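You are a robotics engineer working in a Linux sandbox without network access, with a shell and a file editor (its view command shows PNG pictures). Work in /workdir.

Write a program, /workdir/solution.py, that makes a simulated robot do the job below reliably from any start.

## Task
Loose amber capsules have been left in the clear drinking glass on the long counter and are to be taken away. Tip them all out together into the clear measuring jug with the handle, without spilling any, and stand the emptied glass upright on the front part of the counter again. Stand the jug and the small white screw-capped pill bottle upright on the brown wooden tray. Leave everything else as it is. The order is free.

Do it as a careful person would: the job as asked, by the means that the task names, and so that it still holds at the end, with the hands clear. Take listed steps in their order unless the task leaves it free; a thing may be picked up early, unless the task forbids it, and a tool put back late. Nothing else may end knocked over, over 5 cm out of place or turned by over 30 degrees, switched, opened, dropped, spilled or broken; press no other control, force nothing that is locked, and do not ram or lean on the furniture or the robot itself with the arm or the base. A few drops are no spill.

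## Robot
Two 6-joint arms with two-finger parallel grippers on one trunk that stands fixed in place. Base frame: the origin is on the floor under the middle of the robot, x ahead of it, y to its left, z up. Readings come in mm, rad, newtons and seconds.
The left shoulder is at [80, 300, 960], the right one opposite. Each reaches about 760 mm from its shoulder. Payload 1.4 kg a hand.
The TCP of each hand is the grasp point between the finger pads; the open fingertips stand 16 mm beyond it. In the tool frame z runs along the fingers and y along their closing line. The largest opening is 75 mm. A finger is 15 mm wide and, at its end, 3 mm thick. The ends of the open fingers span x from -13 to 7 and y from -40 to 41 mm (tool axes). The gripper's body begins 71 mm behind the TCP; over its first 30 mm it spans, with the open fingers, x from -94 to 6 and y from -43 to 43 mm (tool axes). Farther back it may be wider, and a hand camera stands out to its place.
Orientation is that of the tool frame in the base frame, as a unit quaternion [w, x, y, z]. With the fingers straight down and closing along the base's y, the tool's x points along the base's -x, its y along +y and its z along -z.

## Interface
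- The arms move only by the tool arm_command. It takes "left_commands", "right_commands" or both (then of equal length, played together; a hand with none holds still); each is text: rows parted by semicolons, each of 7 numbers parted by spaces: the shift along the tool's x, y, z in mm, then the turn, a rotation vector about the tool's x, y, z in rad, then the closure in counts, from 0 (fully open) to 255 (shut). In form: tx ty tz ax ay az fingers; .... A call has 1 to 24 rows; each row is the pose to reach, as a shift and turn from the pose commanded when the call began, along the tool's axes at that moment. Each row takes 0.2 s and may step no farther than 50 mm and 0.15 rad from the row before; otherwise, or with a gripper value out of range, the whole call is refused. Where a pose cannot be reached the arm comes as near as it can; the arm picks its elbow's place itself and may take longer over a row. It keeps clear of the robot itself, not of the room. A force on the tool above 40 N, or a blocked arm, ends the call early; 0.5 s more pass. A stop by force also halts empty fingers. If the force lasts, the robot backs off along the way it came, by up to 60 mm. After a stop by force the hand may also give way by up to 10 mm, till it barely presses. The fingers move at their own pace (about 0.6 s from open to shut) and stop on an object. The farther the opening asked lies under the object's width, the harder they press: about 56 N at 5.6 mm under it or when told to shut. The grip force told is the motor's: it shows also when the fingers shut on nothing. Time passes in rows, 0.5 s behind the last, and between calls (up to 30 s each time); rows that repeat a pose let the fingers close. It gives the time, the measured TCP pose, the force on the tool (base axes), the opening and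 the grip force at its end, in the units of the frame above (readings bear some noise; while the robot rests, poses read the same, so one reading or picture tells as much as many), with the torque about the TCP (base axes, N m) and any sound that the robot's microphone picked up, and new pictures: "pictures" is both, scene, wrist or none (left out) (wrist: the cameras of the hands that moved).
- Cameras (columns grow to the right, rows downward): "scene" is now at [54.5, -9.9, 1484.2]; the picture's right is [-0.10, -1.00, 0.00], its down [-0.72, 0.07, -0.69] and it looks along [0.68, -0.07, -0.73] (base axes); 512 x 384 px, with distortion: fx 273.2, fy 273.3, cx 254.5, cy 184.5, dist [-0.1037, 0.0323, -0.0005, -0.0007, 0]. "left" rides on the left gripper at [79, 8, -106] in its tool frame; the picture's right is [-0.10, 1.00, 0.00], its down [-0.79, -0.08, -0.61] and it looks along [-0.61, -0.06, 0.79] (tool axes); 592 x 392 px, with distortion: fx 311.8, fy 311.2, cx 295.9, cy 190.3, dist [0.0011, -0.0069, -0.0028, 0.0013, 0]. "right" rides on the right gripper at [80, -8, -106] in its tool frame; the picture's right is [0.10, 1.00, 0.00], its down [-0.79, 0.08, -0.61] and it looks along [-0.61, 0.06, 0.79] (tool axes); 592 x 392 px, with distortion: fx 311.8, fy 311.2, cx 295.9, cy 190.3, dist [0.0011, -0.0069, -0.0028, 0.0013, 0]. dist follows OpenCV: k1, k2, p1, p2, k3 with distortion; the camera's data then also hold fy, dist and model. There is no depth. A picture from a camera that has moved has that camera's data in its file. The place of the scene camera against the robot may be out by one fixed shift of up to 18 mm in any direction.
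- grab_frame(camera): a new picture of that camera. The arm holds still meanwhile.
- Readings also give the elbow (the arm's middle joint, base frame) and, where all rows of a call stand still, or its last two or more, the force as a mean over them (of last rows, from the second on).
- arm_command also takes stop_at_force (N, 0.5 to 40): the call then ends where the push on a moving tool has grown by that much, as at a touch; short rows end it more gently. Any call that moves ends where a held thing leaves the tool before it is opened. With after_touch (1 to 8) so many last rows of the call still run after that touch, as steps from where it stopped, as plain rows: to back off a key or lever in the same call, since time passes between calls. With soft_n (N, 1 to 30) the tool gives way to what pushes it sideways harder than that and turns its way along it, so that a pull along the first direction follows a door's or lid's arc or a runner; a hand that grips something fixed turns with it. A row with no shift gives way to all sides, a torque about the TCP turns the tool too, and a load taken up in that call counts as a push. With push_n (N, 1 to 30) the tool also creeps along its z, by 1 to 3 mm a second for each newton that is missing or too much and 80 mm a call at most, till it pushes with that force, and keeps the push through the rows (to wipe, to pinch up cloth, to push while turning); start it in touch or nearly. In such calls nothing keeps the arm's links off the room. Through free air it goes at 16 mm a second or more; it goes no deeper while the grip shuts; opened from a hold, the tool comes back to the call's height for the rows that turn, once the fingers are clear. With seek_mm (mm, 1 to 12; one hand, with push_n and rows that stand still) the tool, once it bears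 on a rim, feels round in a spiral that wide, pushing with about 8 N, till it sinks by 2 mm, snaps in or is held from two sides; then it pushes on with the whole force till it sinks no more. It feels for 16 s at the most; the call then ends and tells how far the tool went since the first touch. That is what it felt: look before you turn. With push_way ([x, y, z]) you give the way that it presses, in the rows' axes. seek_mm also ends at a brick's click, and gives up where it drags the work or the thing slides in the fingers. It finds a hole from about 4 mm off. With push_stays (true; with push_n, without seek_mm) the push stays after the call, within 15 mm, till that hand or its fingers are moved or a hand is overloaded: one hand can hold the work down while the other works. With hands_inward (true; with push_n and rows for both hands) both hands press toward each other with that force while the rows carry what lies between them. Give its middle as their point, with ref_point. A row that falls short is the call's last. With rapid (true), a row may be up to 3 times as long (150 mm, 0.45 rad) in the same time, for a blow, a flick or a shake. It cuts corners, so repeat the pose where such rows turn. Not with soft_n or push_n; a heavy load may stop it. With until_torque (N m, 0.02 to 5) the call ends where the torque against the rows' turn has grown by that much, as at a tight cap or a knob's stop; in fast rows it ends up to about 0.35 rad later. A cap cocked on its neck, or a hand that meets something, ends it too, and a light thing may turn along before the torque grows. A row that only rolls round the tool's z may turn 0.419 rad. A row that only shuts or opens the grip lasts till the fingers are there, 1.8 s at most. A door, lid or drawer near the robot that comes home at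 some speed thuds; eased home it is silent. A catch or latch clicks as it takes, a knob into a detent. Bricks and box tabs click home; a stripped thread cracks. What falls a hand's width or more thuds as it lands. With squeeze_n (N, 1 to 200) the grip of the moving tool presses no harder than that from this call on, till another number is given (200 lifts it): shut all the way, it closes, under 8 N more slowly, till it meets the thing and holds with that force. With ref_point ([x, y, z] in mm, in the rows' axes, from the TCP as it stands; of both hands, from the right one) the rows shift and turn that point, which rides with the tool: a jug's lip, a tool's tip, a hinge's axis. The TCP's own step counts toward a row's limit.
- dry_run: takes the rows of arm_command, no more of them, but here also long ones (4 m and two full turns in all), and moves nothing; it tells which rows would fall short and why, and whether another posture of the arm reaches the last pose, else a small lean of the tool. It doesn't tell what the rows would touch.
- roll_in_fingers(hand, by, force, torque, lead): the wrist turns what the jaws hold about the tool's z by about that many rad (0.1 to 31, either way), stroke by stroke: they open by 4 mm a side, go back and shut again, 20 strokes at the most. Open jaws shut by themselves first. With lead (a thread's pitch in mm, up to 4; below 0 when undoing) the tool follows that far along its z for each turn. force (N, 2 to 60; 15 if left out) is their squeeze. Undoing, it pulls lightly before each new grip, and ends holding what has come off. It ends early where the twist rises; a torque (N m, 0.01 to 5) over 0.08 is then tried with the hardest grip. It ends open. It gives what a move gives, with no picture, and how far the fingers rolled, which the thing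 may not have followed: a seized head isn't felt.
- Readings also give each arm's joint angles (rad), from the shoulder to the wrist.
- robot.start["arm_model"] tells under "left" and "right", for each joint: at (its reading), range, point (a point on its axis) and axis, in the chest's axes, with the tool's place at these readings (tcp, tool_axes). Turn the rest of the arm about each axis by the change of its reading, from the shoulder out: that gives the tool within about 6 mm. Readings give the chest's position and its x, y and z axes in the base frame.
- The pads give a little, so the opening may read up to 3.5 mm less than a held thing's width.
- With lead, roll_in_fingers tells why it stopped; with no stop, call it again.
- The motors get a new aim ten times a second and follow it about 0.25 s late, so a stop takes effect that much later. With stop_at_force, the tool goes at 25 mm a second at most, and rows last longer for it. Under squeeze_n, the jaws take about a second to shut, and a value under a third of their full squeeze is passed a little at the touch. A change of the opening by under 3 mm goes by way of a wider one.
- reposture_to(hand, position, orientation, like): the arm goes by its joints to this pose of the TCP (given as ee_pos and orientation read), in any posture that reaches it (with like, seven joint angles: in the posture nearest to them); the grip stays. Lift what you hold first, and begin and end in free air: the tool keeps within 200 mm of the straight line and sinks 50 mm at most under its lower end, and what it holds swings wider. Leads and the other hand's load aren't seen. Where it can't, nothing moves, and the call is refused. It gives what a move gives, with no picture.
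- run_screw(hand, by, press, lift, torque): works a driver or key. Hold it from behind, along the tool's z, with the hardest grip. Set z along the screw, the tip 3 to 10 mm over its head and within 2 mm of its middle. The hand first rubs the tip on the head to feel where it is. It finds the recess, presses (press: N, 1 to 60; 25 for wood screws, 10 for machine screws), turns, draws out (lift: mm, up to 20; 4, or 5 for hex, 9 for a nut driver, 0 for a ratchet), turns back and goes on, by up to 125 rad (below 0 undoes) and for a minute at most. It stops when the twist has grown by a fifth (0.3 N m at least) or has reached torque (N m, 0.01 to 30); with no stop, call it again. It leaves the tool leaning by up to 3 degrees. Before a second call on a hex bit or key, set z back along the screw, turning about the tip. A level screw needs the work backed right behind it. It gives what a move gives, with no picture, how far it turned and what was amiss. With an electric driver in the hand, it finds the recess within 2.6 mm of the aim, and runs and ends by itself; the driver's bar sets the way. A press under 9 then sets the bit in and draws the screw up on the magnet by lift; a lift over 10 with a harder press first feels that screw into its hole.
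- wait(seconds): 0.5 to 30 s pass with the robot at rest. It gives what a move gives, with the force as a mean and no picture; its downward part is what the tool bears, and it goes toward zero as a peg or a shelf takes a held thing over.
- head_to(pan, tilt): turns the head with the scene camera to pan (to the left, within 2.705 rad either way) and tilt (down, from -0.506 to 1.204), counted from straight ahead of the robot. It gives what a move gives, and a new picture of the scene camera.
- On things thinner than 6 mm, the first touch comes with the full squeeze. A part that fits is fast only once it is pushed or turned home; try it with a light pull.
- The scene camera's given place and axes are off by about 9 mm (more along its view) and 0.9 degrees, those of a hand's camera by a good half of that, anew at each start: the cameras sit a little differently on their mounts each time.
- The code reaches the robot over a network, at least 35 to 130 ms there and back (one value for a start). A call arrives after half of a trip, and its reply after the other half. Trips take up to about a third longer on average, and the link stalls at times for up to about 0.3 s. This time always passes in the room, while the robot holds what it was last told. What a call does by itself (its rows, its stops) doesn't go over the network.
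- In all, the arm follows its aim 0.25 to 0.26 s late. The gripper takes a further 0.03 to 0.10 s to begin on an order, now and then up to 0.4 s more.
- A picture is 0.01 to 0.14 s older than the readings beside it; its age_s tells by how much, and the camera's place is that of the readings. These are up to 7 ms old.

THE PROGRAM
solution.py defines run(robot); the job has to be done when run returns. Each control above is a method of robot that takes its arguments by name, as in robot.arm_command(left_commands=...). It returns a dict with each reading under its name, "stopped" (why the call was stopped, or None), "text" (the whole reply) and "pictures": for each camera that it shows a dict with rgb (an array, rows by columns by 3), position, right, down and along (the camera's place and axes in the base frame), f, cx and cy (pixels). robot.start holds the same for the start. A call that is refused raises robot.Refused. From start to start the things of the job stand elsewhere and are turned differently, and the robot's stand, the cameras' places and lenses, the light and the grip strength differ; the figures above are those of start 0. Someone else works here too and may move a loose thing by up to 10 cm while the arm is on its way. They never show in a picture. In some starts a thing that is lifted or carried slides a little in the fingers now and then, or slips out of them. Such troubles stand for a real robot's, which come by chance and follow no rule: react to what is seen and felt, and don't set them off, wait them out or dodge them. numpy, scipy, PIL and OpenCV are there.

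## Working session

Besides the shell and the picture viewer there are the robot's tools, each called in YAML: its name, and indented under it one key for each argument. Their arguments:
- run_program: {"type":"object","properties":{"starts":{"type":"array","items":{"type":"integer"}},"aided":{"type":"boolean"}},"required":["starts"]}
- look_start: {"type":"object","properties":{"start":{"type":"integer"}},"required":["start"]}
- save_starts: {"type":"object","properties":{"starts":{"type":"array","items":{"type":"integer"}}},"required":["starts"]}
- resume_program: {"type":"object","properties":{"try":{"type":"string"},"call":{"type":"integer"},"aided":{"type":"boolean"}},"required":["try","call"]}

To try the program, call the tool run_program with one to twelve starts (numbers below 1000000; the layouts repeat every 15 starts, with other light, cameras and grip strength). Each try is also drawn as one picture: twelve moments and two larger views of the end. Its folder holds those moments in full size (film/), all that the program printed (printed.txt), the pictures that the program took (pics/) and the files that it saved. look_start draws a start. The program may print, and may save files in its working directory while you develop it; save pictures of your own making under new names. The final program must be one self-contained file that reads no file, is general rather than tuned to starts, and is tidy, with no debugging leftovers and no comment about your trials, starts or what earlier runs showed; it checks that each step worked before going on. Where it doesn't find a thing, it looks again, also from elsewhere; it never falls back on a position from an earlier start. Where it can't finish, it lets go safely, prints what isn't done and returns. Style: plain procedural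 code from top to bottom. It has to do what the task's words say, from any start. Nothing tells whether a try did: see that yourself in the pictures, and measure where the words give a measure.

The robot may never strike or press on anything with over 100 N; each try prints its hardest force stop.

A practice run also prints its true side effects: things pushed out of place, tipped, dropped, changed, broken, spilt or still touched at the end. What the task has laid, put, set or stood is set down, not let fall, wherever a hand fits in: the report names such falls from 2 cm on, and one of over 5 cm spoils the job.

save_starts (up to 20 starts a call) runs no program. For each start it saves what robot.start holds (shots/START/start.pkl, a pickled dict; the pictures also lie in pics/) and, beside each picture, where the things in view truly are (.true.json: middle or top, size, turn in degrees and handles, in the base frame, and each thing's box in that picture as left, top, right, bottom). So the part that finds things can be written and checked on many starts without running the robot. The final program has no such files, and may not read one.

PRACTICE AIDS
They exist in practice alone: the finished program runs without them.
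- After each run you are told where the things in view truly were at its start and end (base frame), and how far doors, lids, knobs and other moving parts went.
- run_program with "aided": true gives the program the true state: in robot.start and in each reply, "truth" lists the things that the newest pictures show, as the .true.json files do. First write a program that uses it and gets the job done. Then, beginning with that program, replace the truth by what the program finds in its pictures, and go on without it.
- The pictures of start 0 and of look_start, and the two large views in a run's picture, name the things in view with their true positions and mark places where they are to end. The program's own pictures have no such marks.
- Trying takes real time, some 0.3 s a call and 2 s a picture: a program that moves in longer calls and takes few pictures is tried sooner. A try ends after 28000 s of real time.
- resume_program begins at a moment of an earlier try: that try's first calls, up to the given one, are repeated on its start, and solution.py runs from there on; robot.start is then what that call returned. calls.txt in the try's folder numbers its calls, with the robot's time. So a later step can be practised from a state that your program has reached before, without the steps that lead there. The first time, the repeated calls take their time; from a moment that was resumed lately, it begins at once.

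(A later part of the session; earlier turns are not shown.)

```bash
cd /workdir/dev; sed -n 1,420p p4.py
```

```text
# ---------------------------------------------------------------- the things, and looking for them

COUNTER_HEIGHT = 860.0
SEARCH_AREA = [340, -520], [740, 600]
SURVEY = np.array([[20, -15, 0, 80, -15, 15], [25, 20, -30, 80, -40, 100], [-5, -25, -15, 70, 20, 100],
                   [-36, 0, 5, 55, 52, 85], [-30, 0, -10, 80, 15, -30], [-6, 25, -20, 45, -55, -90],
                   [15, 10, -18, 72, -35, -47], [-52, 4, -14, 80, 58, 88]]) * DEG
SURVEY_STOPS = [(k, k) for k in range(6)] + [(6, 6), (7, 6), (6, 7)]


def new_hold(merit, pitch, tcp, lean=0.0):
    """A way to hold a thing: its foot and axes in the tool's axes. The TCP is given as ahead, left and up."""
    R = turn(0, lean * DEG) @ facing(0.0, pitch * DEG)
    return SimpleNamespace(merit=merit, foot=-np.array(tcp, float) @ R, axes=R.T)


def new_thing(name, shape, side, least, extra_posts=(), **more):
    """A round thing. Least is the agreement from which it counts as seen.

    Posts are upright cylinders (how far out, radius, height) that cover it."""
    heights = np.linspace(0, side[0][-1], 4)
    hull = [ring(z, r, 14)[:, :3] for z, r in zip(heights, np.interp(heights, *side))]
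    hull += [[[out + np.sign(out) * r, 0, z] for z in (50, 100, tall)] for out, r, tall in extra_posts]
    return SimpleNamespace(name=name, shape=shape, least=least, hull=np.vstack(hull), pose=None, hand=None, sure=False,
                           posts=[(0, max(side[1]), side[0][-1]), *extra_posts], misses=0, tries=0, liked=None,
                           lifted=False, width=0.0, **more)


def new_state(start):
    state = SimpleNamespace(reply=start, views=[], poured=False, pours=0, caution=1.0, troubles=0,
                            chance=np.random.default_rng(0), counter=np.array([400, 0, COUNTER_HEIGHT, 0, 0, 0]))
    state.mounts = {hand: nominal_mount(start, hand) for hand in SIDE}
    state.errors = {hand: np.zeros(12) for hand in SIDE}
    state.widest = {hand: start[hand + "_opening"] for hand in SIDE}
    state.aim, state.goal = ({hand: read_joints(start, hand) for hand in SIDE} for _ in range(2))
    state.way = {hand: np.zeros(6) for hand in SIDE}
    state.closure = {hand: 0 for hand in SIDE}
    holds = [new_hold(0, 31, [-5, 0, 42]), new_hold(-0.3, 36, [-5, 0, 42]), new_hold(-0.8, 43, [-7, 0, 42])]
    state.glass = new_thing("glass", FULL_GLASS, GLASS_SIDE, 0.13, weight=2.6, holds=holds,
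                            opening=75, widths=(56, 74.5), standoff=[-80, 0, 12])
    holds = [new_hold(merit, pitch, [-1, 0, 46]) for merit, pitch in ((-0.5, 31), (-0.2, 38), (0, 46), (-0.2, 56))]
    state.bottle = new_thing("bottle", BOTTLE, BOTTLE_SIDE, 0.15, weight=1.5, holds=holds,
                             opening=75, widths=(32, 56), standoff=[-65, 0, 30])
    holds = [new_hold(merit, pitch, [4, 56 * side, 123], -3.7 * side) for side in (1, -1)
             for merit, pitch in ((-0.6, 28), (-0.2, 37), (0, 46), (0, 56))]
    state.jug = new_thing("jug", JUG, JUG_SIDE, 0.12, [(72, 14, 146), (HANDLE_OUT, 13, 146), (-58, 14, 145)],
                          weight=1.8, holds=holds, opening=48, widths=(0.6, 12), standoff=[-40, 0, 70])
    state.tray = SimpleNamespace(name="tray", shape=TRAY, least=0.35, hull=TRAY.lines[::4, :3], pose=None, hand=None,
                                 sure=False, misses=0)
    return state


def standing(state):
    return [thing for thing in (state.tray, state.jug, state.bottle, state.glass) if thing.hand is None]


def pose_points(pose, points):
    return pose[:3] + points @ pose_axes(pose).T


def snap(robot, state, hand):
    return new_view(hand, robot.grab_frame(camera=hand)["pictures"][hand], state.reply)


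def photograph(robot, state, hands):
    return [prepare(state, snap(robot, state, hand)) for hand in hands]


def survey(robot, state):
    """Look over the counter from high above with both hands, and calibrate the arms from it."""
    follow(robot, state, {hand: straight(hand, q, shifted(hand, q, 100 * UP)) for hand, q in state.goal.items()})
    for hand in SIDE:
        state.goal[hand] = np.array([0, -15, 5, 80, 0, 0]) * DEG
        take_aim(robot, state, hand, state.goal[hand])
    views = []
    for stops, change in ((SURVEY_STOPS, 0), (SURVEY_STOPS[::-1], np.array([5, -4, -4, -3, -4, -10]) * DEG)):
        for stop in stops:
            goals = {hand: (SURVEY[k] + change) * MIRROR[hand] for hand, k in zip(SIDE, stop)}
            paths = {hand: swing(state.goal[hand], q) for hand, q in goals.items() if np.abs(q - state.goal[hand]).max() > 0.01}
            follow(robot, state, paths)
            views += [snap(robot, state, hand) for hand in paths if not any(
                view.hand == hand and np.abs(read_joints(view.reply, hand) - goals[hand]).max() < 0.04 for view in views)]
        if calibrate(state, views):
            break
    else:
        raise Trouble("the arms can't be calibrated from the pictures")
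    for hand in SIDE:
        state.goal[hand] = state.goal[hand] + state.errors[hand][:6] + bend(hand, state.goal[hand])
    views = [prepare(state, view) for view in views]
    state.lookouts = {view.hand: lookouts(state, view) for view in views[:2]}
    pose = search(TRAY, views, *SEARCH_AREA, COUNTER_HEIGHT)[0]
    state.tray.pose = refine(TRAY, views, pose, upright_steps(TRAY, 3, 4))[0]
    state.counter = search(COUNTER_EDGE, views, [260, 0], [560, 0], state.tray.pose[2])[0]
    state.counter[1:3] = 0, state.tray.pose[2]
    for thing in (state.jug, state.bottle, state.glass):
        thing.pose = search(thing.shape, views, *SEARCH_AREA, state.counter[2])[0]
    state.views = views


def lookouts(state, view):
    """A stock of postures to look from, with the camera's place and axes in each."""
    q = np.random.default_rng(0).uniform([-70, -35, -45, -10, -65, -105], [40, 50, 40, 82, 65, 105], (60000, 6))
    q = q * DEG * MIRROR[view.hand]
    p, R = forward(view.hand, q)[:2]
    place, axes = mount(state, view.hand)
    keep = (p[:, 2] > COUNTER_HEIGHT + 130) & (p[:, 0] > 230) & (p[:, 2] < COUNTER_HEIGHT + 430)
    clear = cv2.erode(view.edges[0][..., 2], np.ones((21, 21)))
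    return SimpleNamespace(q=q[keep], place=(p + R @ place)[keep], axes=(R @ axes)[keep], clear=clear, view=view)


def go_and_watch(robot, state, hand, points, others=None, earlier=(), across=np.zeros(3)):
    """Bring a free hand to where it sees the points well, from another side than the earlier views.

    Others are the postures that the other arm will take meanwhile, the one for the picture first.
    Across is a direction that should lie square to the view."""
    stock, middle = state.lookouts[hand], points.mean(0)
    others = state.goal[OTHER[hand]][None] if others is None else others
    points = points[::1 + len(points) // 16]
    local = (points - stock.place[:, None]) @ stock.axes
    away = stock.place - middle
    merit = 4 * (sample(stock.clear, pixels(stock.view, local)) * (local[..., 2] > 0)).mean(1)
    merit += np.minimum(unit(away)[:, 2], 0.75) * 3.5 - np.abs(length(away) - 310) / 170
    merit -= 0.15 * np.abs(stock.q - state.goal[hand]).max(1) + 4 * (unit(away) @ across) ** 2
    merit += unit(local.mean(1))[:, 2] + state.chance.normal(0, 0.04 * state.troubles, len(merit))
    for view in earlier:
        merit -= 2 * np.maximum(0, 0.6 - length(unit(away) - unit(view.place - middle)))
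    best = np.argsort(-merit)[:500]
    best = best[room_gap(state, *arm_balls(hand, stock.q[best], 75)) > 40]
    best = best[arm_gap(hand, stock.q[best], np.vstack([others, state.goal[OTHER[hand]]])) > ARMS_APART + 30] if len(best) else best
    centres, radii = arm_balls(OTHER[hand], others[0], 75)
    rays, to_balls = points - stock.place[best, None], centres - stock.place[best, None]
    along = np.clip(unit(rays) @ np.swapaxes(to_balls, 1, 2), 0, length(rays)[..., None])
    hidden = ((to_balls ** 2).sum(-1)[:, None] - along ** 2 < radii ** 2).any(-1).mean(-1)
    for k in best[np.argsort(4 * hidden - merit[best])[:4]]:
        path = route(state, hand, stock.q[k])
        if path is not None:
            follow(robot, state, {hand: path})
            return True
    return False


def find_handle(state, views):
    yaw = np.arange(0, 360, 3) * DEG
    poses = np.c_[state.jug.pose[:3] + HANDLE_OUT * turn(2, yaw)[..., 0], 0 * yaw, 0 * yaw, yaw]
    scores = agreement(HANDLE, views, poses, 2.0)[0]
    best = scores.argmax()
    sure = scores[best] > scores[np.cos(yaw - yaw[best]) < 0.9].max() + 0.04
    if sure:
        state.jug.pose[5] = yaw[best]
    note("handle", yaw[best] / DEG, scores[best], scores[np.cos(yaw - yaw[best]) < 0.9].max())
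    return sure


def floor_under(state, point):
    on_tray = (np.abs(in_frame(state.tray.pose, point)[:2]) < TRAY_HALF).all()
    return state.counter[2] + TRAY_FLOOR * on_tray


def is_possible(state, thing, point):
    """Whether a thing could stand there: on the counter, and not in another thing."""
    others = [other for other in things(state) if other.sure and other.hand is None and other.name != thing.name]
    apart = thing is state.tray or all(length(point[:2] - other.pose[:2]) > 50 for other in others)
    return apart and in_frame(state.counter, point)[0] > 5


def update(state, thing, views, around=None, reach=125):
    """Find a standing thing again, where it was or nearby. Returns how many pictures' worth show it."""
    fits = [refine(thing.shape, views, thing.pose, upright_steps(thing.shape, across, 1.5)) for across in (2.5, 7)]
    pose, score, seen = fits[int(fits[1][1] > 1.08 * fits[0][1])]
    if seen < 0.4 and around is None:
        return 0
    least = 0.7 * thing.least
    if score < 1.6 * thing.least or not thing.sure:
        around = thing.pose if around is None else around
        height = state.counter[2] if thing is state.tray else floor_under(state, around[:3])
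        other = search(thing.shape, views, around[:2] - reach, around[:2] + reach, height)
        note("     other", other[0][:3] - pose[:3], other[1], other[2])
        if is_possible(state, thing, other[0][:3]) and other[1] > max(1.25 * score + 0.02, thing.least):
            pose, score, seen = other
    note("  ", thing.name, pose[:3] - thing.pose[:3], score, seen)
    if score < least and seen < 0.8:
        return 0
    if score < least or length(pose[:2] - thing.pose[:2]) > 14:
        thing.sure = False
    if score >= least:
        thing.pose = pose if thing is state.tray else np.r_[pose[:5], thing.pose[5]]
    return seen * (score >= least)


def notice(state, views, *needed):
    """Update all standing things from new pictures. The needed ones must be seen where they were."""
    state.views = views
    for thing in standing(state):
        if thing.misses < 2 and not update(state, thing, views) and thing in needed:
            thing.sure = False
    for thing in needed:
        if not thing.sure:
            raise Trouble(f"the {thing.name} isn't seen where it was")


def look_for(robot, state, thing):
    """Make sure where a thing stands, with more pictures from other sides until it is clear."""
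    free, last_known = [hand for hand in SIDE if not held_by(state, hand)], thing.pose
    for attempt in range(8):
        aimed_at = thing.pose
        seen = update(state, thing, state.views, last_known, 125 if attempt < 4 else 300) if state.views else 0
        confirmed = seen > 1.3 and length(thing.pose[:2] - aimed_at[:2]) < 14
        if confirmed and (thing is not state.jug or find_handle(state, state.views) or attempt >= 4):
            note("found", thing.name, thing.pose[:3], thing.pose[5] / DEG)
            thing.sure, thing.misses = True, 0
            return
        if not seen:
            thing.pose = last_known
        points = pose_points(thing.pose, thing.hull * (1 if seen or attempt < 2 else [2, 2, 1]))
        hand = max(free, key=lambda hand: SIDE[hand] * (thing.pose[1] + 170 * (-1) ** attempt))
        if go_and_watch(robot, state, hand, points, earlier=state.views):
            state.views = state.views[-4:] + photograph(robot, state, [hand])
    thing.pose, thing.misses = last_known, thing.misses + 1
    state.views = []
    raise Trouble(f"the {thing.name} isn't seen standing upright")


def look_round(robot, state):
    """Look for all things whose places are in doubt, unless they have twice been sought in vain."""
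    for thing in standing(state):
        if not thing.sure and thing.misses < 2:
            look_for(robot, state, thing)


# ---------------------------------------------------------------- picking up and setting down

HEADINGS = np.arange(-60, 61, 10) * DEG
LIFT = 45.0


def bearings(hold):
    """The directions ahead, left and up of a held thing, in the tool's axes."""
    up = hold.axes[:, 2]
    ahead = unit(UP - up[2] * up)
    return np.array([ahead, np.cross(up, ahead), up])


def stance_angles(hand, thing, hold, foot, heading):
    """Joint angles with the thing held upright on its foot, halfway back, stood off, and lifted."""
    R = turn(2, heading) @ bearings(hold)
    back = turn(2, heading) @ np.array(thing.standoff, float)
    shifts = np.stack([0 * back, 0.5 * back, back, 0 * back + LIFT * UP], -2)
    return inverse(hand, (foot - R @ hold.foot)[..., None, :] + shifts, R[..., None, :, :])


def best_stance(state, hand, thing, hold, spots=None, heading=None):
    """The best heading to pick a thing up with or, given spots (x, y, z, merit), to set it down with."""
    picking = spots is None
    spots = np.repeat(np.r_[thing.pose[:3], 0][None] if picking else spots, len(HEADINGS), 0)
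    offsets = np.resize(HEADINGS, len(spots))
    headings = offsets + np.arctan2(spots[:, 1] - 300 * SIDE[hand], spots[:, 0] - 60)
    if heading is not None:
        headings = heading + offsets / 4
    q = stance_angles(hand, thing, hold, spots[:, :3], headings)
    room = slack(state, hand, q).min(1)
    fit = np.flatnonzero(room > 3 * DEG)
    if not len(fit):
        return None
    scene = state if picking else imagined(state, thing, hand=hand)
    gap = room_gap(scene, *arm_balls(hand, q[fit], thing.opening), grasped=thing).min(1)
    if not picking:
        resting = shifted(hand, q[fit, 0], 12 * UP)
        gap = np.minimum(gap, 2 * load_gap(scene, hand, resting, thing, hold))
    merit = (spots[fit, 3] - np.maximum(0, 2 - room[fit] / (7 * DEG)) - np.maximum(0, 3 - gap / 7)
             - np.abs(offsets[fit]) - 100 * (gap < 5))
    k = fit[merit.argmax()]
    if merit.max() < -50:
        return None
    return SimpleNamespace(hand=hand, hold=hold, foot=spots[k, :3], heading=headings[k], q=q[k], merit=merit.max())


def imagined(state, thing, **changes):
    """The state as it would be if one thing were different."""
    return SimpleNamespace(**{**vars(state), thing.name: SimpleNamespace(**{**vars(thing), **changes})})


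def hold_at(thing, hand, q):
    p, R = forward(hand, q)[:2]
    return SimpleNamespace(foot=(thing.pose[:3] - p) @ R, axes=R.T @ pose_axes(thing.pose))


def tray_spots(state, thing):
    room = TRAY_HALF[0] - TRAY_WALL - thing.posts[0][1] - 12
    along = np.linspace(-room, room, 11)
    return np.c_[pose_points(state.tray.pose, np.c_[along, 0 * along, 0 * along + TRAY_FLOOR]), 0 * along]


def counter_spots(state, thing, liked):
    """Spots on the front part of the counter, best near the liked one and away from the other things."""
    x, y = np.meshgrid(np.arange(75, 196, 30), np.arange(-150, 451, 40))
    spots = pose_points(state.counter, np.c_[x.ravel(), y.ravel(), 0 * x.ravel()])
    gap = room_gap(imagined(state, thing, hand="left"), spots[:, None] + 32 * UP, 0.0, floor=False)
    off_tray = (np.abs(in_frame(state.tray.pose, spots)[:, :2]) - TRAY_HALF).max(1)
    merit = -length(spots[:, :2] - liked[:2]) / 120 - np.maximum(0, 130 - gap) / 40
    spots = np.c_[spots, merit][np.minimum(gap, off_tray) > thing.posts[0][1] + 25]
    return spots[np.argsort(-spots[:, 3])[:24]]


def pose_in_hand(state, thing, q=None):
    p, R = tool_pose(state, thing.hand) if q is None else forward(thing.hand, q)[:2]
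    return np.r_[p + R @ thing.hold.foot, Rotation.from_matrix(R @ thing.hold.axes).as_euler("XYZ")]


def watch_with_both(robot, state, hand, points, postures, across=np.zeros(3)):
    """Take the working hand to the first of its postures, and the other one to where it sees the points.

    Returns the hands whose pictures are of use."""
    travel(robot, state, hand, postures[0])
    if go_and_watch(robot, state, OTHER[hand], points, postures, across=across):
        return [hand, OTHER[hand]]
    park(robot, state, OTHER[hand])
    return [hand]


def check_grip(state, thing):
    width = state.reply[thing.hand + "_opening"]
    if not thing.widths[0] < width < thing.widths[1]:
        raise Trouble(f"the {thing.name} isn't in the fingers, which are {width} mm apart")


def measure_hold(state, thing, views):
    """See whether a thing has slid or swung in the fingers, and if so how it sits now."""
    check_grip(state, thing)
    p, R = tool_pose(state, thing.hand)
    pose = pose_in_hand(state, thing)
    across = unit(R[:, 1] * [1, 1, 0])
    ahead = np.cross(across, UP)
    swings = [2.5 * DEG * across] + [1.5 * DEG * ahead] * (thing is state.jug)
    steps = np.array([np.r_[4 * ahead, 0, 0, 0], np.r_[4 * UP, 0, 0, 0]]
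                     + [np.r_[np.cross(axis, pose[:3] - p), axis] for axis in swings])
    as_it_was = refine(thing.shape, views, pose, 0.25 * steps, 3)[1]
    farthest = thing.posts[0][2] - in_frame(pose, p)[2] + 10 if has_slid(state, thing) else 15
    fits = [refine(thing.shape, views, pose - [0, 0, slid, 0, 0, 0], steps, 8) for slid in np.arange(0, max(farthest, 15), 10)]
    found, score, seen = max(fits, key=lambda fit: fit[1] * (1 - length(fit[0][:3] - pose[:3]) / (6 * farthest)))
    thing.width = state.reply[thing.hand + "_opening"]
    note("hold", thing.name, (found[:3] - pose[:3]) @ np.array([ahead, across, UP]).T, found[3:5] / DEG, seen, as_it_was, score)
    if score > max(0.7 * thing.least, 1.2 * as_it_was):
        thing.hold = SimpleNamespace(foot=(found[:3] - p) @ R, axes=R.T @ pose_axes(found))


def align(state, thing, view):
    """Shift the other hand's view so that it shows the held thing where the holding arm has it.

    Whatever else is then measured in that view is right in relation to the held thing."""
    pose = pose_in_hand(state, thing)
    found, score, seen = refine(thing.shape, [view], pose, np.diag([4.0, 4.0, 1.5, 0.01, 0.01, 0])[:5], 8)
    note("  align", found[:3] - pose[:3], score, seen)
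    if score > thing.least:
        view.place = view.place + pose[:3] - found[:3]
    return view


def pick_up(robot, state, thing, plan):
    hand = plan.hand
    note("pick", thing.name, hand, plan.heading / DEG, plan.q[0] / DEG, plan.merit)
    inward = -turn(2, plan.heading)[:, 0]
    above = [shifted(hand, plan.q[2], 120 * UP + back * inward) for back in (0, 40, 80, 120) if thing is not state.jug]
    above = [q for q in above if slack(state, hand, q) > 0.03 and room_gap(state, *arm_balls(hand, q, 75)) > 20][:1]
    hands = watch_with_both(robot, state, hand, pose_points(thing.pose, thing.hull), np.array(above + list(plan.q[[2, 1, 0, 3]])))
    if above:
        notice(state, photograph(robot, state, hands[-1:]), thing)
        travel(robot, state, hand, plan.q[2])
    settle(robot, state, hand)
    views = photograph(robot, state, hands)
    notice(state, views, thing)
    if thing is not state.jug:
        thing.pose = refine(thing.shape, views[:1], thing.pose, np.r_[2 * np.cross(inward, UP), 0, 0, 0][None])[0]
    q = stance_angles(hand, thing, plan.hold, thing.pose[:3], plan.heading)
    note("  final", thing.pose[:3], thing.pose[:3] - plan.foot)
    if slack(state, hand, q).min() <= 0 or room_gap(state, *arm_balls(hand, q, thing.opening), grasped=thing).min() < 0:
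        raise Trouble(f"the way to the {thing.name} is no longer clear")
    state.views, thing.sure = [], False
    if thing.opening < 75:
        set_fingers(robot, state, hand, thing.opening)
    for goal in q[1::-1]:
        slide(robot, state, hand, goal)
        settle(robot, state, hand, (3, 1.2, 3))
        note("  miss", (tool_pose(state, hand)[0] - forward(hand, goal)[0]) @ turn(2, plan.heading))
    thing.hand, thing.lifted = hand, False
    thing.hold = thing.first_hold = hold_at(thing, hand, q[0])
    set_fingers(robot, state, hand, 0)
    thing.width = state.reply[hand + "_opening"]
    note("  width", state.reply[hand + "_opening"], state.reply[hand + "_grasp_force"])
    check_grip(state, thing)
    thing.lifted = True
    slide(robot, state, hand, q[3], 40.0)
    note("  width", state.reply[hand + "_opening"], "lift miss", (tool_pose(state, hand)[0] - forward(hand, q[3])[0]) @ turn(2, plan.heading))
    measure_hold(state, thing, photograph(robot, state, hands))


def let_go(robot, state, thing, rise=0.0):
    """Open the fingers and draw the hand back from the thing."""
    hand = thing.hand
    thing.pose = pose_in_hand(state, thing) * [1, 1, 1, 0, 0, 1]
    thing.pose[2], thing.hand, thing.sure = floor_under(state, thing.pose[:3]), None, False
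    state.views = []
    set_fingers(robot, state, hand, thing.opening)
    ahead = forward(hand, state.goal[hand])[1][:, 2]
    back = turn(2, np.arctan2(ahead[1], ahead[0])) @ thing.standoff + rise * UP
    goals = [shifted(hand, state.goal[hand], share * back) for share in (1, 0.8, 0.6, 0.4, 0)]
    slide(robot, state, hand, next((q for q in goals if slack(state, hand, q) > 0.01), goals[-1]), 60.0)
    if thing.opening < 75:
        set_fingers(robot, state, hand, 75)


def lower(robot, state, thing, most):
    """Lower a thing in small steps until something bears it."""
    hand = thing.hand
    for step in range(int(most / 7) + 1):
        slide(robot, state, hand, shifted(hand, state.goal[hand], -7 * UP), 20.0)
        check_grip(state, thing)
        lag = tool_pose(state, hand)[0] - forward(hand, state.goal[hand])[0]
        note("    lag", lag, pose_in_hand(state, thing)[2] - state.counter[2], state.reply[hand + "_wrist_force"])
```

```bash
cd /workdir/dev; sed -n '421,$p' p4.py; cat wrap.py; cat mk.sh
```

```text
        if lag[2] > 8:
            thing.lifted, state.way[hand] = False, np.zeros(6)
            state.goal[hand] = shifted(hand, state.goal[hand], (lag[2] - 1) * UP)
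            command(robot, state, {hand: motor_aims(state, hand, [state.goal[hand]] * 2)})
            return
    raise Trouble(f"the {thing.name} finds nothing to stand on")


def hover(robot, state, thing, plan):
    """Bring a thing over its spot, by what both hands see of the thing and the spot. Returns the new plan."""
    hand, onto_tray = thing.hand, plan.foot[2] > state.counter[2] + TRAY_FLOOR / 2
    rim = pose_points(state.tray.pose, TRAY.lines[::2, :3])
    below = rim[length(rim - plan.foot) < 150] if onto_tray else plan.foot + thing.hull[:14] * 1.6
    points = np.vstack([below, pose_points(pose_in_hand(state, thing, plan.q[3]), thing.hull[::3])])
    across = pose_axes(state.tray.pose)[:, 1] * (onto_tray and thing is state.jug)
    hands = watch_with_both(robot, state, hand, points, plan.q[[3, 0, 1, 2]], across)
    for attempt in range(3):
        settle(robot, state, hand, (4, 4, 4))
        views = photograph(robot, state, hands)
        measure_hold(state, thing, views)
        views[1:] = [align(state, thing, view) for view in views[1:]]
        notice(state, views, *[state.tray] * int(onto_tray and len(hands) == 2))
        spots = spots_for(state, thing)
        plan = best_stance(state, hand, thing, thing.hold, spots[length(spots[:, :3] - plan.foot) < 18], plan.heading)
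        if plan is None:
            raise Trouble(f"the spot for the {thing.name} is no longer free")
        off = pose_in_hand(state, thing)[:3] - plan.foot
        note("  hover", off)
        slide(robot, state, hand, plan.q[3])
        if abs(off @ across) < 4.5:
            break
    return plan


def set_down(robot, state, thing):
    hand = thing.hand
    plan = best_stance(state, hand, thing, thing.hold, spots_for(state, thing))
    if plan is None:
        raise Trouble(f"there is no room within reach for the {thing.name}")
    note("put", thing.name, hand, plan.foot, plan.heading / DEG, plan.q[0] / DEG, plan.merit)
    plan = hover(robot, state, thing, plan)
    slide(robot, state, hand, shifted(hand, plan.q[0], 33 * UP), 30.0)
    settle(robot, state, hand, (2.5, 2, 2.5))
    lower(robot, state, thing, 70)
    off = pose_in_hand(state, thing)[:3] - plan.foot
    note("  down", plan.foot, off, state.reply[hand + "_wrist_force"])
    if thing is state.jug and plan.foot[2] > state.counter[2] + TRAY_FLOOR / 2 and off[2] > 12:
        thing.lifted = True
        slide(robot, state, hand, plan.q[3], 30.0)
        raise Trouble("the jug came down on the tray's rim")
    let_go(robot, state, thing)


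# ---------------------------------------------------------------- pouring

TILTS = np.array([0, 20, 40, 55, 70, 82, 94, 106, 118, 128]) * DEG


def pour_postures(state, hand, hold, tilt, caution):
    """Postures with the glass tilted that far and its lip as low over the jug as it can be, and their costs."""
    flowing = tilt > 75 * DEG
    # The capsules must leave over the side of the glass that is turned away from the gripper.
    sides = np.linspace(-1, 1, 19) * (57 - 4 * caution if flowing else 110)
    towards, side = [a.ravel() * DEG for a in np.meshgrid(np.arange(0, 360, 5), sides)]
    R = turn(2, towards) @ turn(1, tilt) @ turn(2, -side) @ bearings(hold)
    lip = hold.foot + turn(2, side) @ [GLASS_SIDE[1][-1], 0, GLASS_SIDE[0][-1]] @ bearings(hold)
    short = np.interp(tilt, [60 * DEG, 90 * DEG, 125 * DEG], [28, 20, 10])
    p = state.jug.pose[:3] + JUG_SIDE[0][-1] * UP - short * turn(2, towards)[..., 0] - apply(R, lip)
    scene = imagined(state, state.glass, hand=hand)
    waiting, postures, costs = np.arange(len(p)), [], []
    for height in (16, 23, 31, 40, 52) if flowing else 100 * np.cos(tilt) + np.array([20, 38, 60]):
        q = inverse(hand, p[waiting] + height * UP, R[waiting])
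        room = slack(state, hand, q) - (2 + 2 * caution) * DEG
        waiting, q, room = waiting[room > 0], q[room > 0], room[room > 0]
        if len(q):
            gap = np.minimum(room_gap(scene, *arm_balls(hand, q, 72)), load_gap(scene, hand, q, state.glass, hold))
            clear = gap > np.interp(tilt, [40 * DEG, 82 * DEG], [28, 10]) + caution
            postures += list(q[clear])
            costs += list(height / 150 * flowing + np.maximum(0, 0.3 - room[clear] / (25 * DEG)))
            waiting = waiting[~clear]
    return np.array(postures).reshape(-1, 6), np.array(costs)


def plan_pour(state, hand, hold, caution=0.0):
    """One posture for each tilt, chosen so that the arm moves smoothly through them."""
    paths = total = None
    for tilt in TILTS[::-1]:
        q, cost = pour_postures(state, hand, hold, tilt, caution)
        if not len(q):
            return None, np.inf
        if paths is None:
            paths, total = q[:, None], cost
            continue
        steps = cdist(paths[:, 0] * [2, 2, 2, 1, 1, 1], q * [2, 2, 2, 1, 1, 1])
        totals = total[:, None] + 2 * steps ** 2 + 100 * (steps > 0.75)
        paths, total = np.concatenate([q[:, None], paths[totals.argmin(0)]], 1), totals.min(0) + cost
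    total += 0.3 * length(q[:, 4:])
    return (paths[total.argmin()], total.min()) if total.min() < 100 else (None, np.inf)


def capsules_in(pose, views):
    """How much of the floor of an upright vessel looks amber in all pictures, and in how many it is seen."""
    points = pose_points(pose, np.vstack([ring(17, r, n)[:, :3] for r, n in ((0, 1), (7, 6), (14, 12), (21, 18))]))
    found = np.array([sample(view.colours, project(view, points)[None])[0] for view in views])
    amber = np.where(found[..., 3] > 0.5, found[..., 0], 1).min(0) * (found[..., 3] > 0.5).any(0)
    return amber.sum(), found[..., 3].mean(1).sum()


def pour(robot, state):
    """Tip the held glass out into the jug, if it sits well and the arm can do so from where the jug stands."""
    glass, jug, hand = state.glass, state.jug, state.glass.hand
    if length(glass.hold.foot - glass.first_hold.foot) > 22:
        return
    path = plan_pour(state, hand, glass.hold)[0]
    if path is None:
        state.caution += 0.5
        return
    points = np.vstack([pose_points(jug.pose, jug.hull), pose_points(pose_in_hand(state, glass, path[0]), glass.hull[::2])])
    hands = watch_with_both(robot, state, hand, points, path)
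    views = photograph(robot, state, hands)
    measure_hold(state, glass, views)
    notice(state, views, jug)
    path = plan_pour(state, hand, glass.hold)[0]
    if path is None or arm_gap(hand, path, state.goal[OTHER[hand]][None]).min() < ARMS_APART:
        raise Trouble("the way for tipping the glass has changed")
    note("pour", jug.pose[:3], path[[0, 4, -1]].ravel() / DEG)
    legs = [swing(a, b) for a, b in zip(path, path[1:])]
    travel(robot, state, hand, path[0])
    follow(robot, state, {hand: np.vstack(legs[:4])}, 130.0)
    try:
        settle(robot, state, hand, (4, 4, 4))
        if has_slid(state, glass):
            raise Trouble("the glass has slid in the fingers")
        notice(state, photograph(robot, state, hands), jug)
    except Trouble:
        follow(robot, state, {hand: np.vstack([swing(state.goal[hand], path[4]), np.vstack(legs[:4])[::-1]])}, 130.0)
        raise
    follow(robot, state, {hand: np.vstack(legs[4:])}, 60.0)
    note("  tipped", (tool_pose(state, hand)[0] - forward(hand, state.goal[hand])[0]), (true_joints(state, hand) - state.goal[hand]) / DEG)
    robot.wait(seconds=0.5)
    follow(robot, state, {hand: np.vstack(legs)[::-1]}, 170.0)
    state.pours += 1
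    left = capsules_in(pose_in_hand(state, glass), photograph(robot, state, hands))
    note("left in glass", left)
    if left[0] < 1.5 or state.pours >= 3:
        state.poured, glass.shape = True, GLASS


# ---------------------------------------------------------------- the job

MOST_TRIES = 6


def is_on_tray(state, thing):
    inside = TRAY_HALF - TRAY_WALL - np.abs(in_frame(state.tray.pose, thing.pose[:3])[:2])
    return inside.min() > thing.shape.flank[0, 1] - 5


def is_in_place(state, thing):
    if thing is state.glass:
        return state.poured and 45 < in_frame(state.counter, thing.pose[:3])[0] < 235
    return is_on_tray(state, thing)


def is_pour_ahead(state):
    return not state.poured and max(state.glass.misses, state.jug.misses) < 2 and state.glass.tries <= MOST_TRIES


def spots_for(state, thing):
    """Where a thing may go next: on the tray if its time has come, else on the counter."""
    spots = counter_spots(state, thing, thing.liked)
    if thing is state.glass or is_pour_ahead(state):
        return spots
    on_tray = tray_spots(state, thing) + [0, 0, 0, 15]
    if thing is state.jug and not is_on_tray(state, state.bottle):
        for spot in on_tray:
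            scene = imagined(state, thing, hand=None, pose=np.r_[spot[:3], 0, 0, 0], posts=[(0, 100, 145)])
            puts = {hand: best_stance(scene, hand, state.bottle, state.bottle.holds[1], tray_spots(state, state.bottle))
                    for hand in SIDE}
            spot[3] += max([put.merit - (SIDE[hand] * state.bottle.pose[1] < 0) for hand, put in puts.items() if put], default=-8)
    return np.vstack([on_tray, spots])


def plan_pick(state, thing):
    """The best pick-up after which the thing can be poured from or set down well."""
    spots, plans = spots_for(state, thing), []
    for hand in SIDE:
        for hold in thing.holds:
            pick = best_stance(state, hand, thing, hold)
            if pick and thing is state.glass and not state.poured:
                pick.merit += hold.merit - 0.5 * plan_pour(state, hand, hold, state.caution)[1]
                plans += [pick] * int(np.isfinite(pick.merit))
            elif pick and (put := best_stance(state, hand, thing, hold_at(thing, hand, pick.q[0]), spots)):
                pick.merit += hold.merit + put.merit
                plans.append(pick)
    return max(plans, key=lambda plan: plan.merit, default=None)


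def make_room(state, thing):
    """Another thing that can be moved so that this one can be dealt with, and how to pick that one up."""
    middle = pose_points(state.counter, np.array([115.0, 0, 0]))
    for other in (state.bottle, state.jug, state.glass):
        for side in (420, 20, 280, -100, 150) if other is not thing and not is_on_tray(state, other) else ():
            other.liked = middle + [0, side, 0]
            spots = counter_spots(state, other, other.liked)
            if len(spots) and plan_pick(imagined(state, other, pose=np.r_[spots[0, :3], other.pose[3:]]), thing):
                if plan := plan_pick(state, other):
                    return other, plan
    thing.sure = False
    raise Trouble(f"the {thing.name} can't be reached")


def take_stock_of_hand(robot, state):
    """The thing that is in a hand, if any. One that has slid is looked at, and a lost one given up."""
    thing = next((thing for thing in things(state) if thing.hand), None)
    if thing and not thing.widths[0] < state.reply[thing.hand + "_opening"] < thing.widths[1]:
        let_go(robot, state, thing, 30.0 * thing.lifted)
        return None
    if thing:
        thing.lifted = True
    if thing and has_slid(state, thing):
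        watched = go_and_watch(robot, state, OTHER[thing.hand], pose_points(pose_in_hand(state, thing), thing.hull))
        measure_hold(state, thing, photograph(robot, state, [thing.hand] + [OTHER[thing.hand]] * watched))
    return thing


def can_be_done(state, thing):
    """Whether all is in sight that it takes to bring a thing to its place."""
    partner = state.tray if thing is not state.glass else thing if state.poured else state.jug
    return thing.sure and partner.sure and thing.tries <= MOST_TRIES and not is_in_place(state, thing)


def next_step(robot, state):
    """Deal with one thing. Returns False if there is none left to deal with."""
    thing = take_stock_of_hand(robot, state)
    look_round(robot, state)
    if thing is None:
        thing = next((thing for thing in things(state) if can_be_done(state, thing)), None)
        if thing is None:
            return False
        thing.tries += 1
        between_arms = pose_points(state.counter, np.array([105.0, 0, 0]))
        thing.liked = thing.pose[:3] if thing is state.glass else between_arms
        plan = plan_pick(state, thing)
        if plan is None:
            thing, plan = make_room(state, thing)
        pick_up(robot, state, thing, plan)
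    for attempt in range(2):
        if thing is state.glass and not state.poured and state.jug.sure:
            pour(robot, state)
    set_down(robot, state, thing)
    return True


def work(robot, state):
    """Deal with one thing after the other, until a fresh look at all of them shows nothing left to do."""
    fresh_look = False
    for step in range(18):
        try:
            if next_step(robot, state):
                fresh_look = False
            elif fresh_look:
                return
            else:
                fresh_look = True
                for thing in standing(state):
                    thing.sure = False
        except (Trouble, robot.Refused) as trouble:
            print("Trying again:", trouble)
            note("TROUBLE", trouble)
            state.troubles, fresh_look = state.troubles + 1, False


def clear_hands(robot, state):
    """Set down whatever is still held, and draw both arms back."""
    for hand in SIDE:
        try:
            if thing := held_by(state, hand):
                if thing.widths[0] < state.reply[hand + "_opening"] < thing.widths[1]:
                    lower(robot, state, thing, pose_in_hand(state, thing)[2] - state.counter[2] + 40)
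                let_go(robot, state, thing)
            park(robot, state, hand)
        except (Trouble, robot.Refused) as trouble:
            print(f"The {hand} arm isn't drawn back:", trouble)


def run(robot):
    state = new_state(robot.start)
    try:
        survey(robot, state)
    except (Trouble, robot.Refused) as trouble:
        print("Nothing is done:", trouble)
        return
    note("counter", state.counter, [state.errors[hand][:6] / DEG for hand in SIDE])
    keep(state)
    work(robot, state)
    clear_hands(robot, state)
    undone = ["the capsules aren't tipped into the jug"] * (not state.poured)
    undone += [f"the {thing.name} isn't seen standing in its place" for thing in things(state)
               if not (thing.sure and is_in_place(state, thing))]
    print("Not done: " + "; ".join(undone) if undone else "All done.")


# ---- development harness ----
_run = run
LOG = []
def run(robot):
    import pickle, threading, os, sys, traceback, time
    log = LOG
    class Rec:
        start = robot.start
        Refused = robot.Refused
        def __getattr__(self, name):
            def call(**kw):
                r = getattr(robot, name)(**kw)
                log.append((name, kw, r))
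                return r
            return call
    def dump():
        pickle.dump((robot.start, log, globals().get('TRACE')), open('log.pkl', 'wb'))
    def bark():
        print('WATCHDOG'); sys.stdout.flush(); dump(); os._exit(3)
    t = threading.Timer(2400, bark); t.daemon = True; t.start()
    t0 = time.time()
    try:
        _run(Rec())
    finally:
        t.cancel(); dump(); print('real %.0f s, cpu %.0f s' % (time.time() - t0, time.process_time()))
HOLDS = []
_measure_hold = measure_hold
def measure_hold(state, thing, views):
    before = thing.hold
    _measure_hold(state, thing, views)
    HOLDS.append(dict(call=len(LOG), name=thing.name, hand=thing.hand, full=thing.shape is FULL_GLASS, before=vars(before), after=vars(thing.hold), n=len(views)))
def note(*a):
    import time
    np.set_printoptions(precision=1, suppress=True, linewidth=200)
    f = lambda x: '%.2f' % x if isinstance(x, (float, np.floating)) else '[' + ' '.join(map(f, x)) + ']' if isinstance(x, (list, tuple)) else str(x)
    with open('notes.txt', 'a') as out: print('#%d' % len(LOG), *map(f, a), file=out)
def keep(state):
    global TRACE
    TRACE = dict(errors=state.errors, counter=state.counter, holds=HOLDS)
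#!/bin/sh
cd /workdir/dev; cat p1.py p2.py p3.py p4.py wrap.py > ../solution.py; python3 -m py_compile ../solution.py && wc -l ../solution.py
```

```bash
cd /workdir; ls runs/009_start4 runs/009_start4/film | head -50; cat runs/009_start4/notes.txt | cut -c1-170 | head -150
```

```text
runs/009_start4:
calls.txt
film
film.png
log.pkl
notes.txt
pics
printed.txt
solution.py

runs/009_start4/film:
00_0s.png
01_21s.png
02_79s.png
03_101s.png
04_122s.png
05_151s.png
06_192s.png
07_229s.png
08_273s.png
09_323s.png
10_407s.png
11_466s.png
#30 counter [421.1   0.  858.4   0.    0.   -0. ] [[-0.2 -0.5  0.2 -4.  -1.8  2.1] [-0.9 -0.4  0.1 -2.3  1.2 -0. ]]
#30      other [-0.  -0.   0.1] 0.71 7.42
#30    tray [ 0.  -0.  -0.1] 0.71 7.42
#30 found tray [ 573.9 -296.3  858.4] 91.22
#30      other [-0.   0.   0.3] 0.25 10.10
#30    jug [ 0.1 -0.  -0.2] 0.25 10.10
#30 handle 189.00 0.21 0.05
#30 found jug [576.8  26.5 858. ] 189.00
#30      other [-0.  -0.   0.1] 0.43 6.46
#30    bottle [ 0.1  0.  -0.1] 0.43 6.46
#30 found bottle [460.7 369.7 857.9] 0.00
#30      other [-0.1  0.1  0.8] 0.41 10.31
#30    glass [ 0.1 -0.  -0.8] 0.41 10.31
#30 found glass [600.3 166.6 856.7] 0.00
#30 pick glass left -13.86 [-13.9  29.8  14.6 -13.5   0.   -0. ] -2.62
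#33    glass [-0.4 -1.8 -0.8] 0.46 1.00
#36      other [-2.8  1.3  0.4] 0.18 0.81
#36    jug [ 2.3 -1.   2. ] 0.16 0.81
#36    glass [0.8 1.  0.5] 0.43 2.00
#36   final [600.7 166.  856.3] [ 0.4 -0.6 -0.3]
#37   miss [-0.4  0.2 -1.2]
#38   miss [-1.3 -0.5 -0.6]
#39   width 69.20 56.80
#40   width 69.20 lift miss [-1.4  1.2 -2.6]
#42 hold glass [ 1.6 -0.  -3.4] [0.2 0.5] 0.98 0.39 0.44
#51 hold glass [1.8 0.  0.6] [-0.4 -0.6] 1.03 0.37 0.38
#51    jug [-1.9  0.5 -0.7] 0.33 1.11
#51 pour [577.2  26.  859.4] [-20.3  33.5 -35.   32.6  -6.    3.6 -32.2  39.  -38.8  44.9  36.9  54.9 -41.9  50.1 -42.7  31.7  70.  112.9]
#55    jug [ 0.  -0.2  0.3] 0.31 1.75
#57   tipped [0.2 1.7 5.2] [ 0.1 -0.4  0.1 -1.   0.2  0.4]
#62 left in glass [0.00 1.66]
#62 put glass left [528.3 208.9 858.4] -11.01 [-11.   15.   36.1 -20.1   0.   -0. ] -1.08
#68 hold glass [4.1 0.  3.9] [ 0.1 -0.1] 1.05 0.12 0.18
#68   align [ 0.2 -0.6  2.6] 0.26 0.60
#68    jug [-1.6  4.  -3.3] 0.20 0.61
#68   hover [ 5.3 -0.2 51.8]
#72     lag [ 2.3 -0.1  4.5] 30.61 [-0.60 0.30 0.00]
#73     lag [ 1.9 -0.6  3.9] 23.04 [-0.20 0.30 0.10]
#74     lag [ 1.9 -0.1  3.8] 15.93 [1.20 0.10 0.90]
#75     lag [ 2.  -0.1  4.3] 9.47 [-1.50 -0.10 0.40]
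#76     lag [ 2.2 -0.1  4.2] 2.29 [-0.50 -0.30 0.90]
#77     lag [ 4.4 -1.1  8. ] -0.74 [0.30 0.60 1.20]
#78     lag [ 9.  -2.  16.1] 0.71 [-1.60 -0.60 1.50]
#79   down [528.3 208.9 858.4] [ 3.6 -0.9 -1.2] [3.60 0.10 -3.90]
#83      other [ 0.5  0.1 -0.7] 0.30 1.00
#83    glass [-2.3 -0.8  2. ] 0.30 1.00
#85      other [-0.1 -0.8 -2.2] 0.26 2.00
#85    glass [ 4.4  2.3 -0.1] 0.26 2.00
#85 found glass [534.1 209.5 860.3] 2.77
#85 pick jug right 32.61 [ 25.9  42.7 -30.   24.4   5.4   0.6] 13.80
#89      other [-0.8 -1.2  4.7] 0.18 1.23
#89    jug [ 3.  -2.9 -1.3] 0.17 1.25
#89    glass [-2.  -2.8  1.7] 0.22 0.97
#89   final [578.5  26.9 855. ] [ 3.  -2.9 -1.3]
#92   miss [ 1.  -0.2  0.2]
#93   miss [-1.2  0.7 -2.5]
#94   width 8.40 56.90
#95   width 8.30 lift miss [ 0.2 -0.5 -2.2]
#97 hold jug [-4.3 -0.6  7.5] [ 0.3 -1.1] 1.07 0.08 0.17
#97 put jug right [ 576.  -396.1  865.4] -10.56 [-18.6  23.7  -1.3  16.1   6.3   0.1] 14.00
#105 hold jug [ 4.7  1.3 -0. ] [ 0.4 -1. ] 1.20 0.16 0.17
#105   align [ 4.8 -0.4  0.8] 0.19 0.94
#105    tray [-5.9 -3.3  0.4] 0.65 0.50
#105   hover [ 5.1  5.3 43.6]
#108 hold jug [ 4.9  1.2 -0. ] [ 0.3 -1.1] 1.21 0.15 0.17
#108   align [5.3 1.1 1.1] 0.20 0.95
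#108    tray [-0.4 -3.5 -0.2] 0.64 0.50
#108   hover [ 1.1  4.4 43.5]
#111     lag [1.3 1.  3.2] 36.42 [1.50 0.50 -0.70]
#112     lag [ 0.3  1.4 -0.1] 26.17 [0.60 0.30 0.00]
#113     lag [ 0.3  1.7 -1.6] 17.61 [-2.40 1.80 -2.10]
#114     lag [0.8 1.5 2. ] 14.19 [3.30 -0.60 0.90]
#115     lag [1.4 0.5 6.3] 11.43 [-0.10 0.40 2.10]
#116     lag [ 3.5  0.1 13.4] 11.32 [1.10 -0.80 5.20]
#117   down [ 569.3 -402.9  865.6] [0.6 0.6 3.7] [-2.60 1.50 -2.00]
#122      other [ 0.3 -0.2  0.2] 0.25 1.00
#122    jug [ 4.3 -1.   0.7] 0.26 1.00
#125      other [ 0.2 -0.  -1.1] 0.25 2.00
#125    jug [ 3.  -0.7  0.2] 0.26 1.99
#125 handle 144.00 0.27 0.11
#125 found jug [ 577.2 -404.   866.2] 144.00
#125 pick bottle left 9.87 [ 9.9  2.6 44.2 -8.7 -0.   0. ] -0.47
#129    bottle [-1.9  3.9  2.9] 0.37 1.00
#132    bottle [ 0.9 -3.   2.3] 0.32 2.00
#132      other [ 16.1 -10.4  -3.8] 0.18 1.00
#132    glass [1.2 2.8 0.7] 0.14 0.95
#132   final [459.8 370.5 863.1] [-0.9  0.8  5.1]
#134   miss [-0.1 -0.1  0.5]
#135   miss [-0.8 -0.5 -1.7]
#136   width 51.20 56.80
#137   width 51.20 lift miss [-0.8  0.  -2.4]
#139 hold bottle [1.1 0.  4.3] [0.2 0.2] 1.04 0.23 0.27
#139 put bottle left [526.2   8.9 858.4] -31.98 [-32.   30.7   6.4   0.9  -0.    0. ] -0.08
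#150 hold bottle [-2.2  0.  -5.4] [1.9 2.7] 1.09 0.24 0.27
#150   align [-1.1 -0.5 -0.3] 0.37 0.34
#150    tray [10.2  6.3  0.7] 0.60 0.83
#150      other [ 1.6 -3.6 -0.3] 0.16 1.00
#150    jug [11.1 -9.7  0.6] 0.17 1.00
#150   hover [-1.  -0.7 45.1]
#153     lag [-0.9 -1.3  1.1] 27.12 [-3.20 2.60 -0.90]
#154     lag [ 0.  -1.3  1.1] 20.14 [0.20 -0.70 0.60]
#155     lag [-0.3 -1.7  1.9] 13.90 [0.70 -0.50 -0.50]
#156     lag [ 0.1 -1.3  1.3] 6.34 [0.50 -0.10 0.80]
#157     lag [ 1.7 -2.3  5.8] 3.79 [0.30 -0.60 1.20]
#158     lag [ 5.1 -4.1 13.3] 4.33 [-0.60 -0.10 3.80]
#159   down [526.2   8.9 858.4] [ 4.9 -4.3  4.2] [-3.70 0.60 -1.00]
#163      other [ 0.3 -0.4 -0.7] 0.24 0.99
#163    jug [-10.3  13.5   1.1] 0.24 0.99
#165      other [0.1 0.  0.1] 0.19 1.99
#165    jug [ 0.6 -3.  -3.7] 0.19 1.99
#165 handle 300.00 0.20 0.19
#167      other [-0.1 -0.   0.4] 0.21 2.97
#167    jug [-0.4 -1.5 -0.2] 0.21 2.97
#167 handle 144.00 0.25 0.16
#167 found jug [ 578.2 -404.7  864. ] 144.00
#167      other [112.2  -0.2  -1.4] 0.04 0.73
#167    bottle [-1.3  1.5  0.6] 0.00 0.00
#169      other [ 0.3 -0.1 -0. ] 0.39 0.98
#169    bottle [-1.8 -2.6 -0.4] 0.39 0.98
#172      other [0.1 0.2 0.4] 0.39 1.98
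#172    bottle [ 0.7 -0.1 -0.4] 0.39 1.97
#172 found bottle [530.1   2.  857.6] -41.76
#172 pick bottle right 32.71 [32.7 32.6  3.6  1.8  0.  -0. ] 14.61
#177    bottle [0.9 2.3 0.6] 0.41 1.00
#180      other [-114.   101.7   -0.8] 0.32 0.52
#180    tray [-1.6  2.5  0.4] 0.34 0.48
#180    bottle [ 0.3  0.6 -0.1] 0.35 2.00
#180      other [ 0.1  0.2 -0.6] 0.17 0.97
#180    glass [-1.5 -3.9 -3.8] 0.17 0.98
#180   final [531.3   4.9 858.1] [1.2 3.  0.5]
#182   miss [ 1.1 -0.4  1.5]
#184   miss [ 0.   0.2 -0.1]
#185   width 50.80 57.00
#186   width 50.80 lift miss [-0.1 -0.1 -3. ]
#188 hold bottle [-1.5 -0.   0.8] [-0.5  1.3] 1.13 0.24 0.24
#188 put bottle right [ 573.9 -214.9  866.7] 9.40 [ 9.4 24.3 14.2 -0.5 -0.   0. ] 15.00
#194 hold bottle [-0.4  0.   7.7] [ 0.4 -1.9] 0.91 0.18 0.19
#194   align [ 2.6 -6.3 -2.4] 0.25 0.42
#194    tray [-0.8 -1.7 -1.8] 0.56 1.04
#194   hover [-0.1  2.4 48.1]
#197     lag [-0.1  0.2  0.4] 32.88 [-2.90 0.60 -0.30]
#198     lag [0.4 1.3 1. ] 26.52 [0.30 0.50 0.20]
#199     lag [0.  0.5 1.7] 20.19 [0.10 0.60 0.60]
#200     lag [0.6 0.5 1.1] 12.58 [-0.50 -0.30 0.80]
#201     lag [1.6 0.7 3. ] 7.48 [-0.70 0.60 0.80]
#202     lag [ 4.6  1.2 10.5] 8.03 [-0.10 0.80 2.50]
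#203   down [ 574.1 -216.6  864.9] [3.6 1.5 0.5] [-0.10 0.20 -0.40]
#207      other [ 0.1 -0.1  0.1] 0.43 1.00
#207    bottle [-1.6 -0.2 -0.4] 0.43 1.00
#209      other [ 0.2 -0.1 -0.2] 0.38 2.00
```

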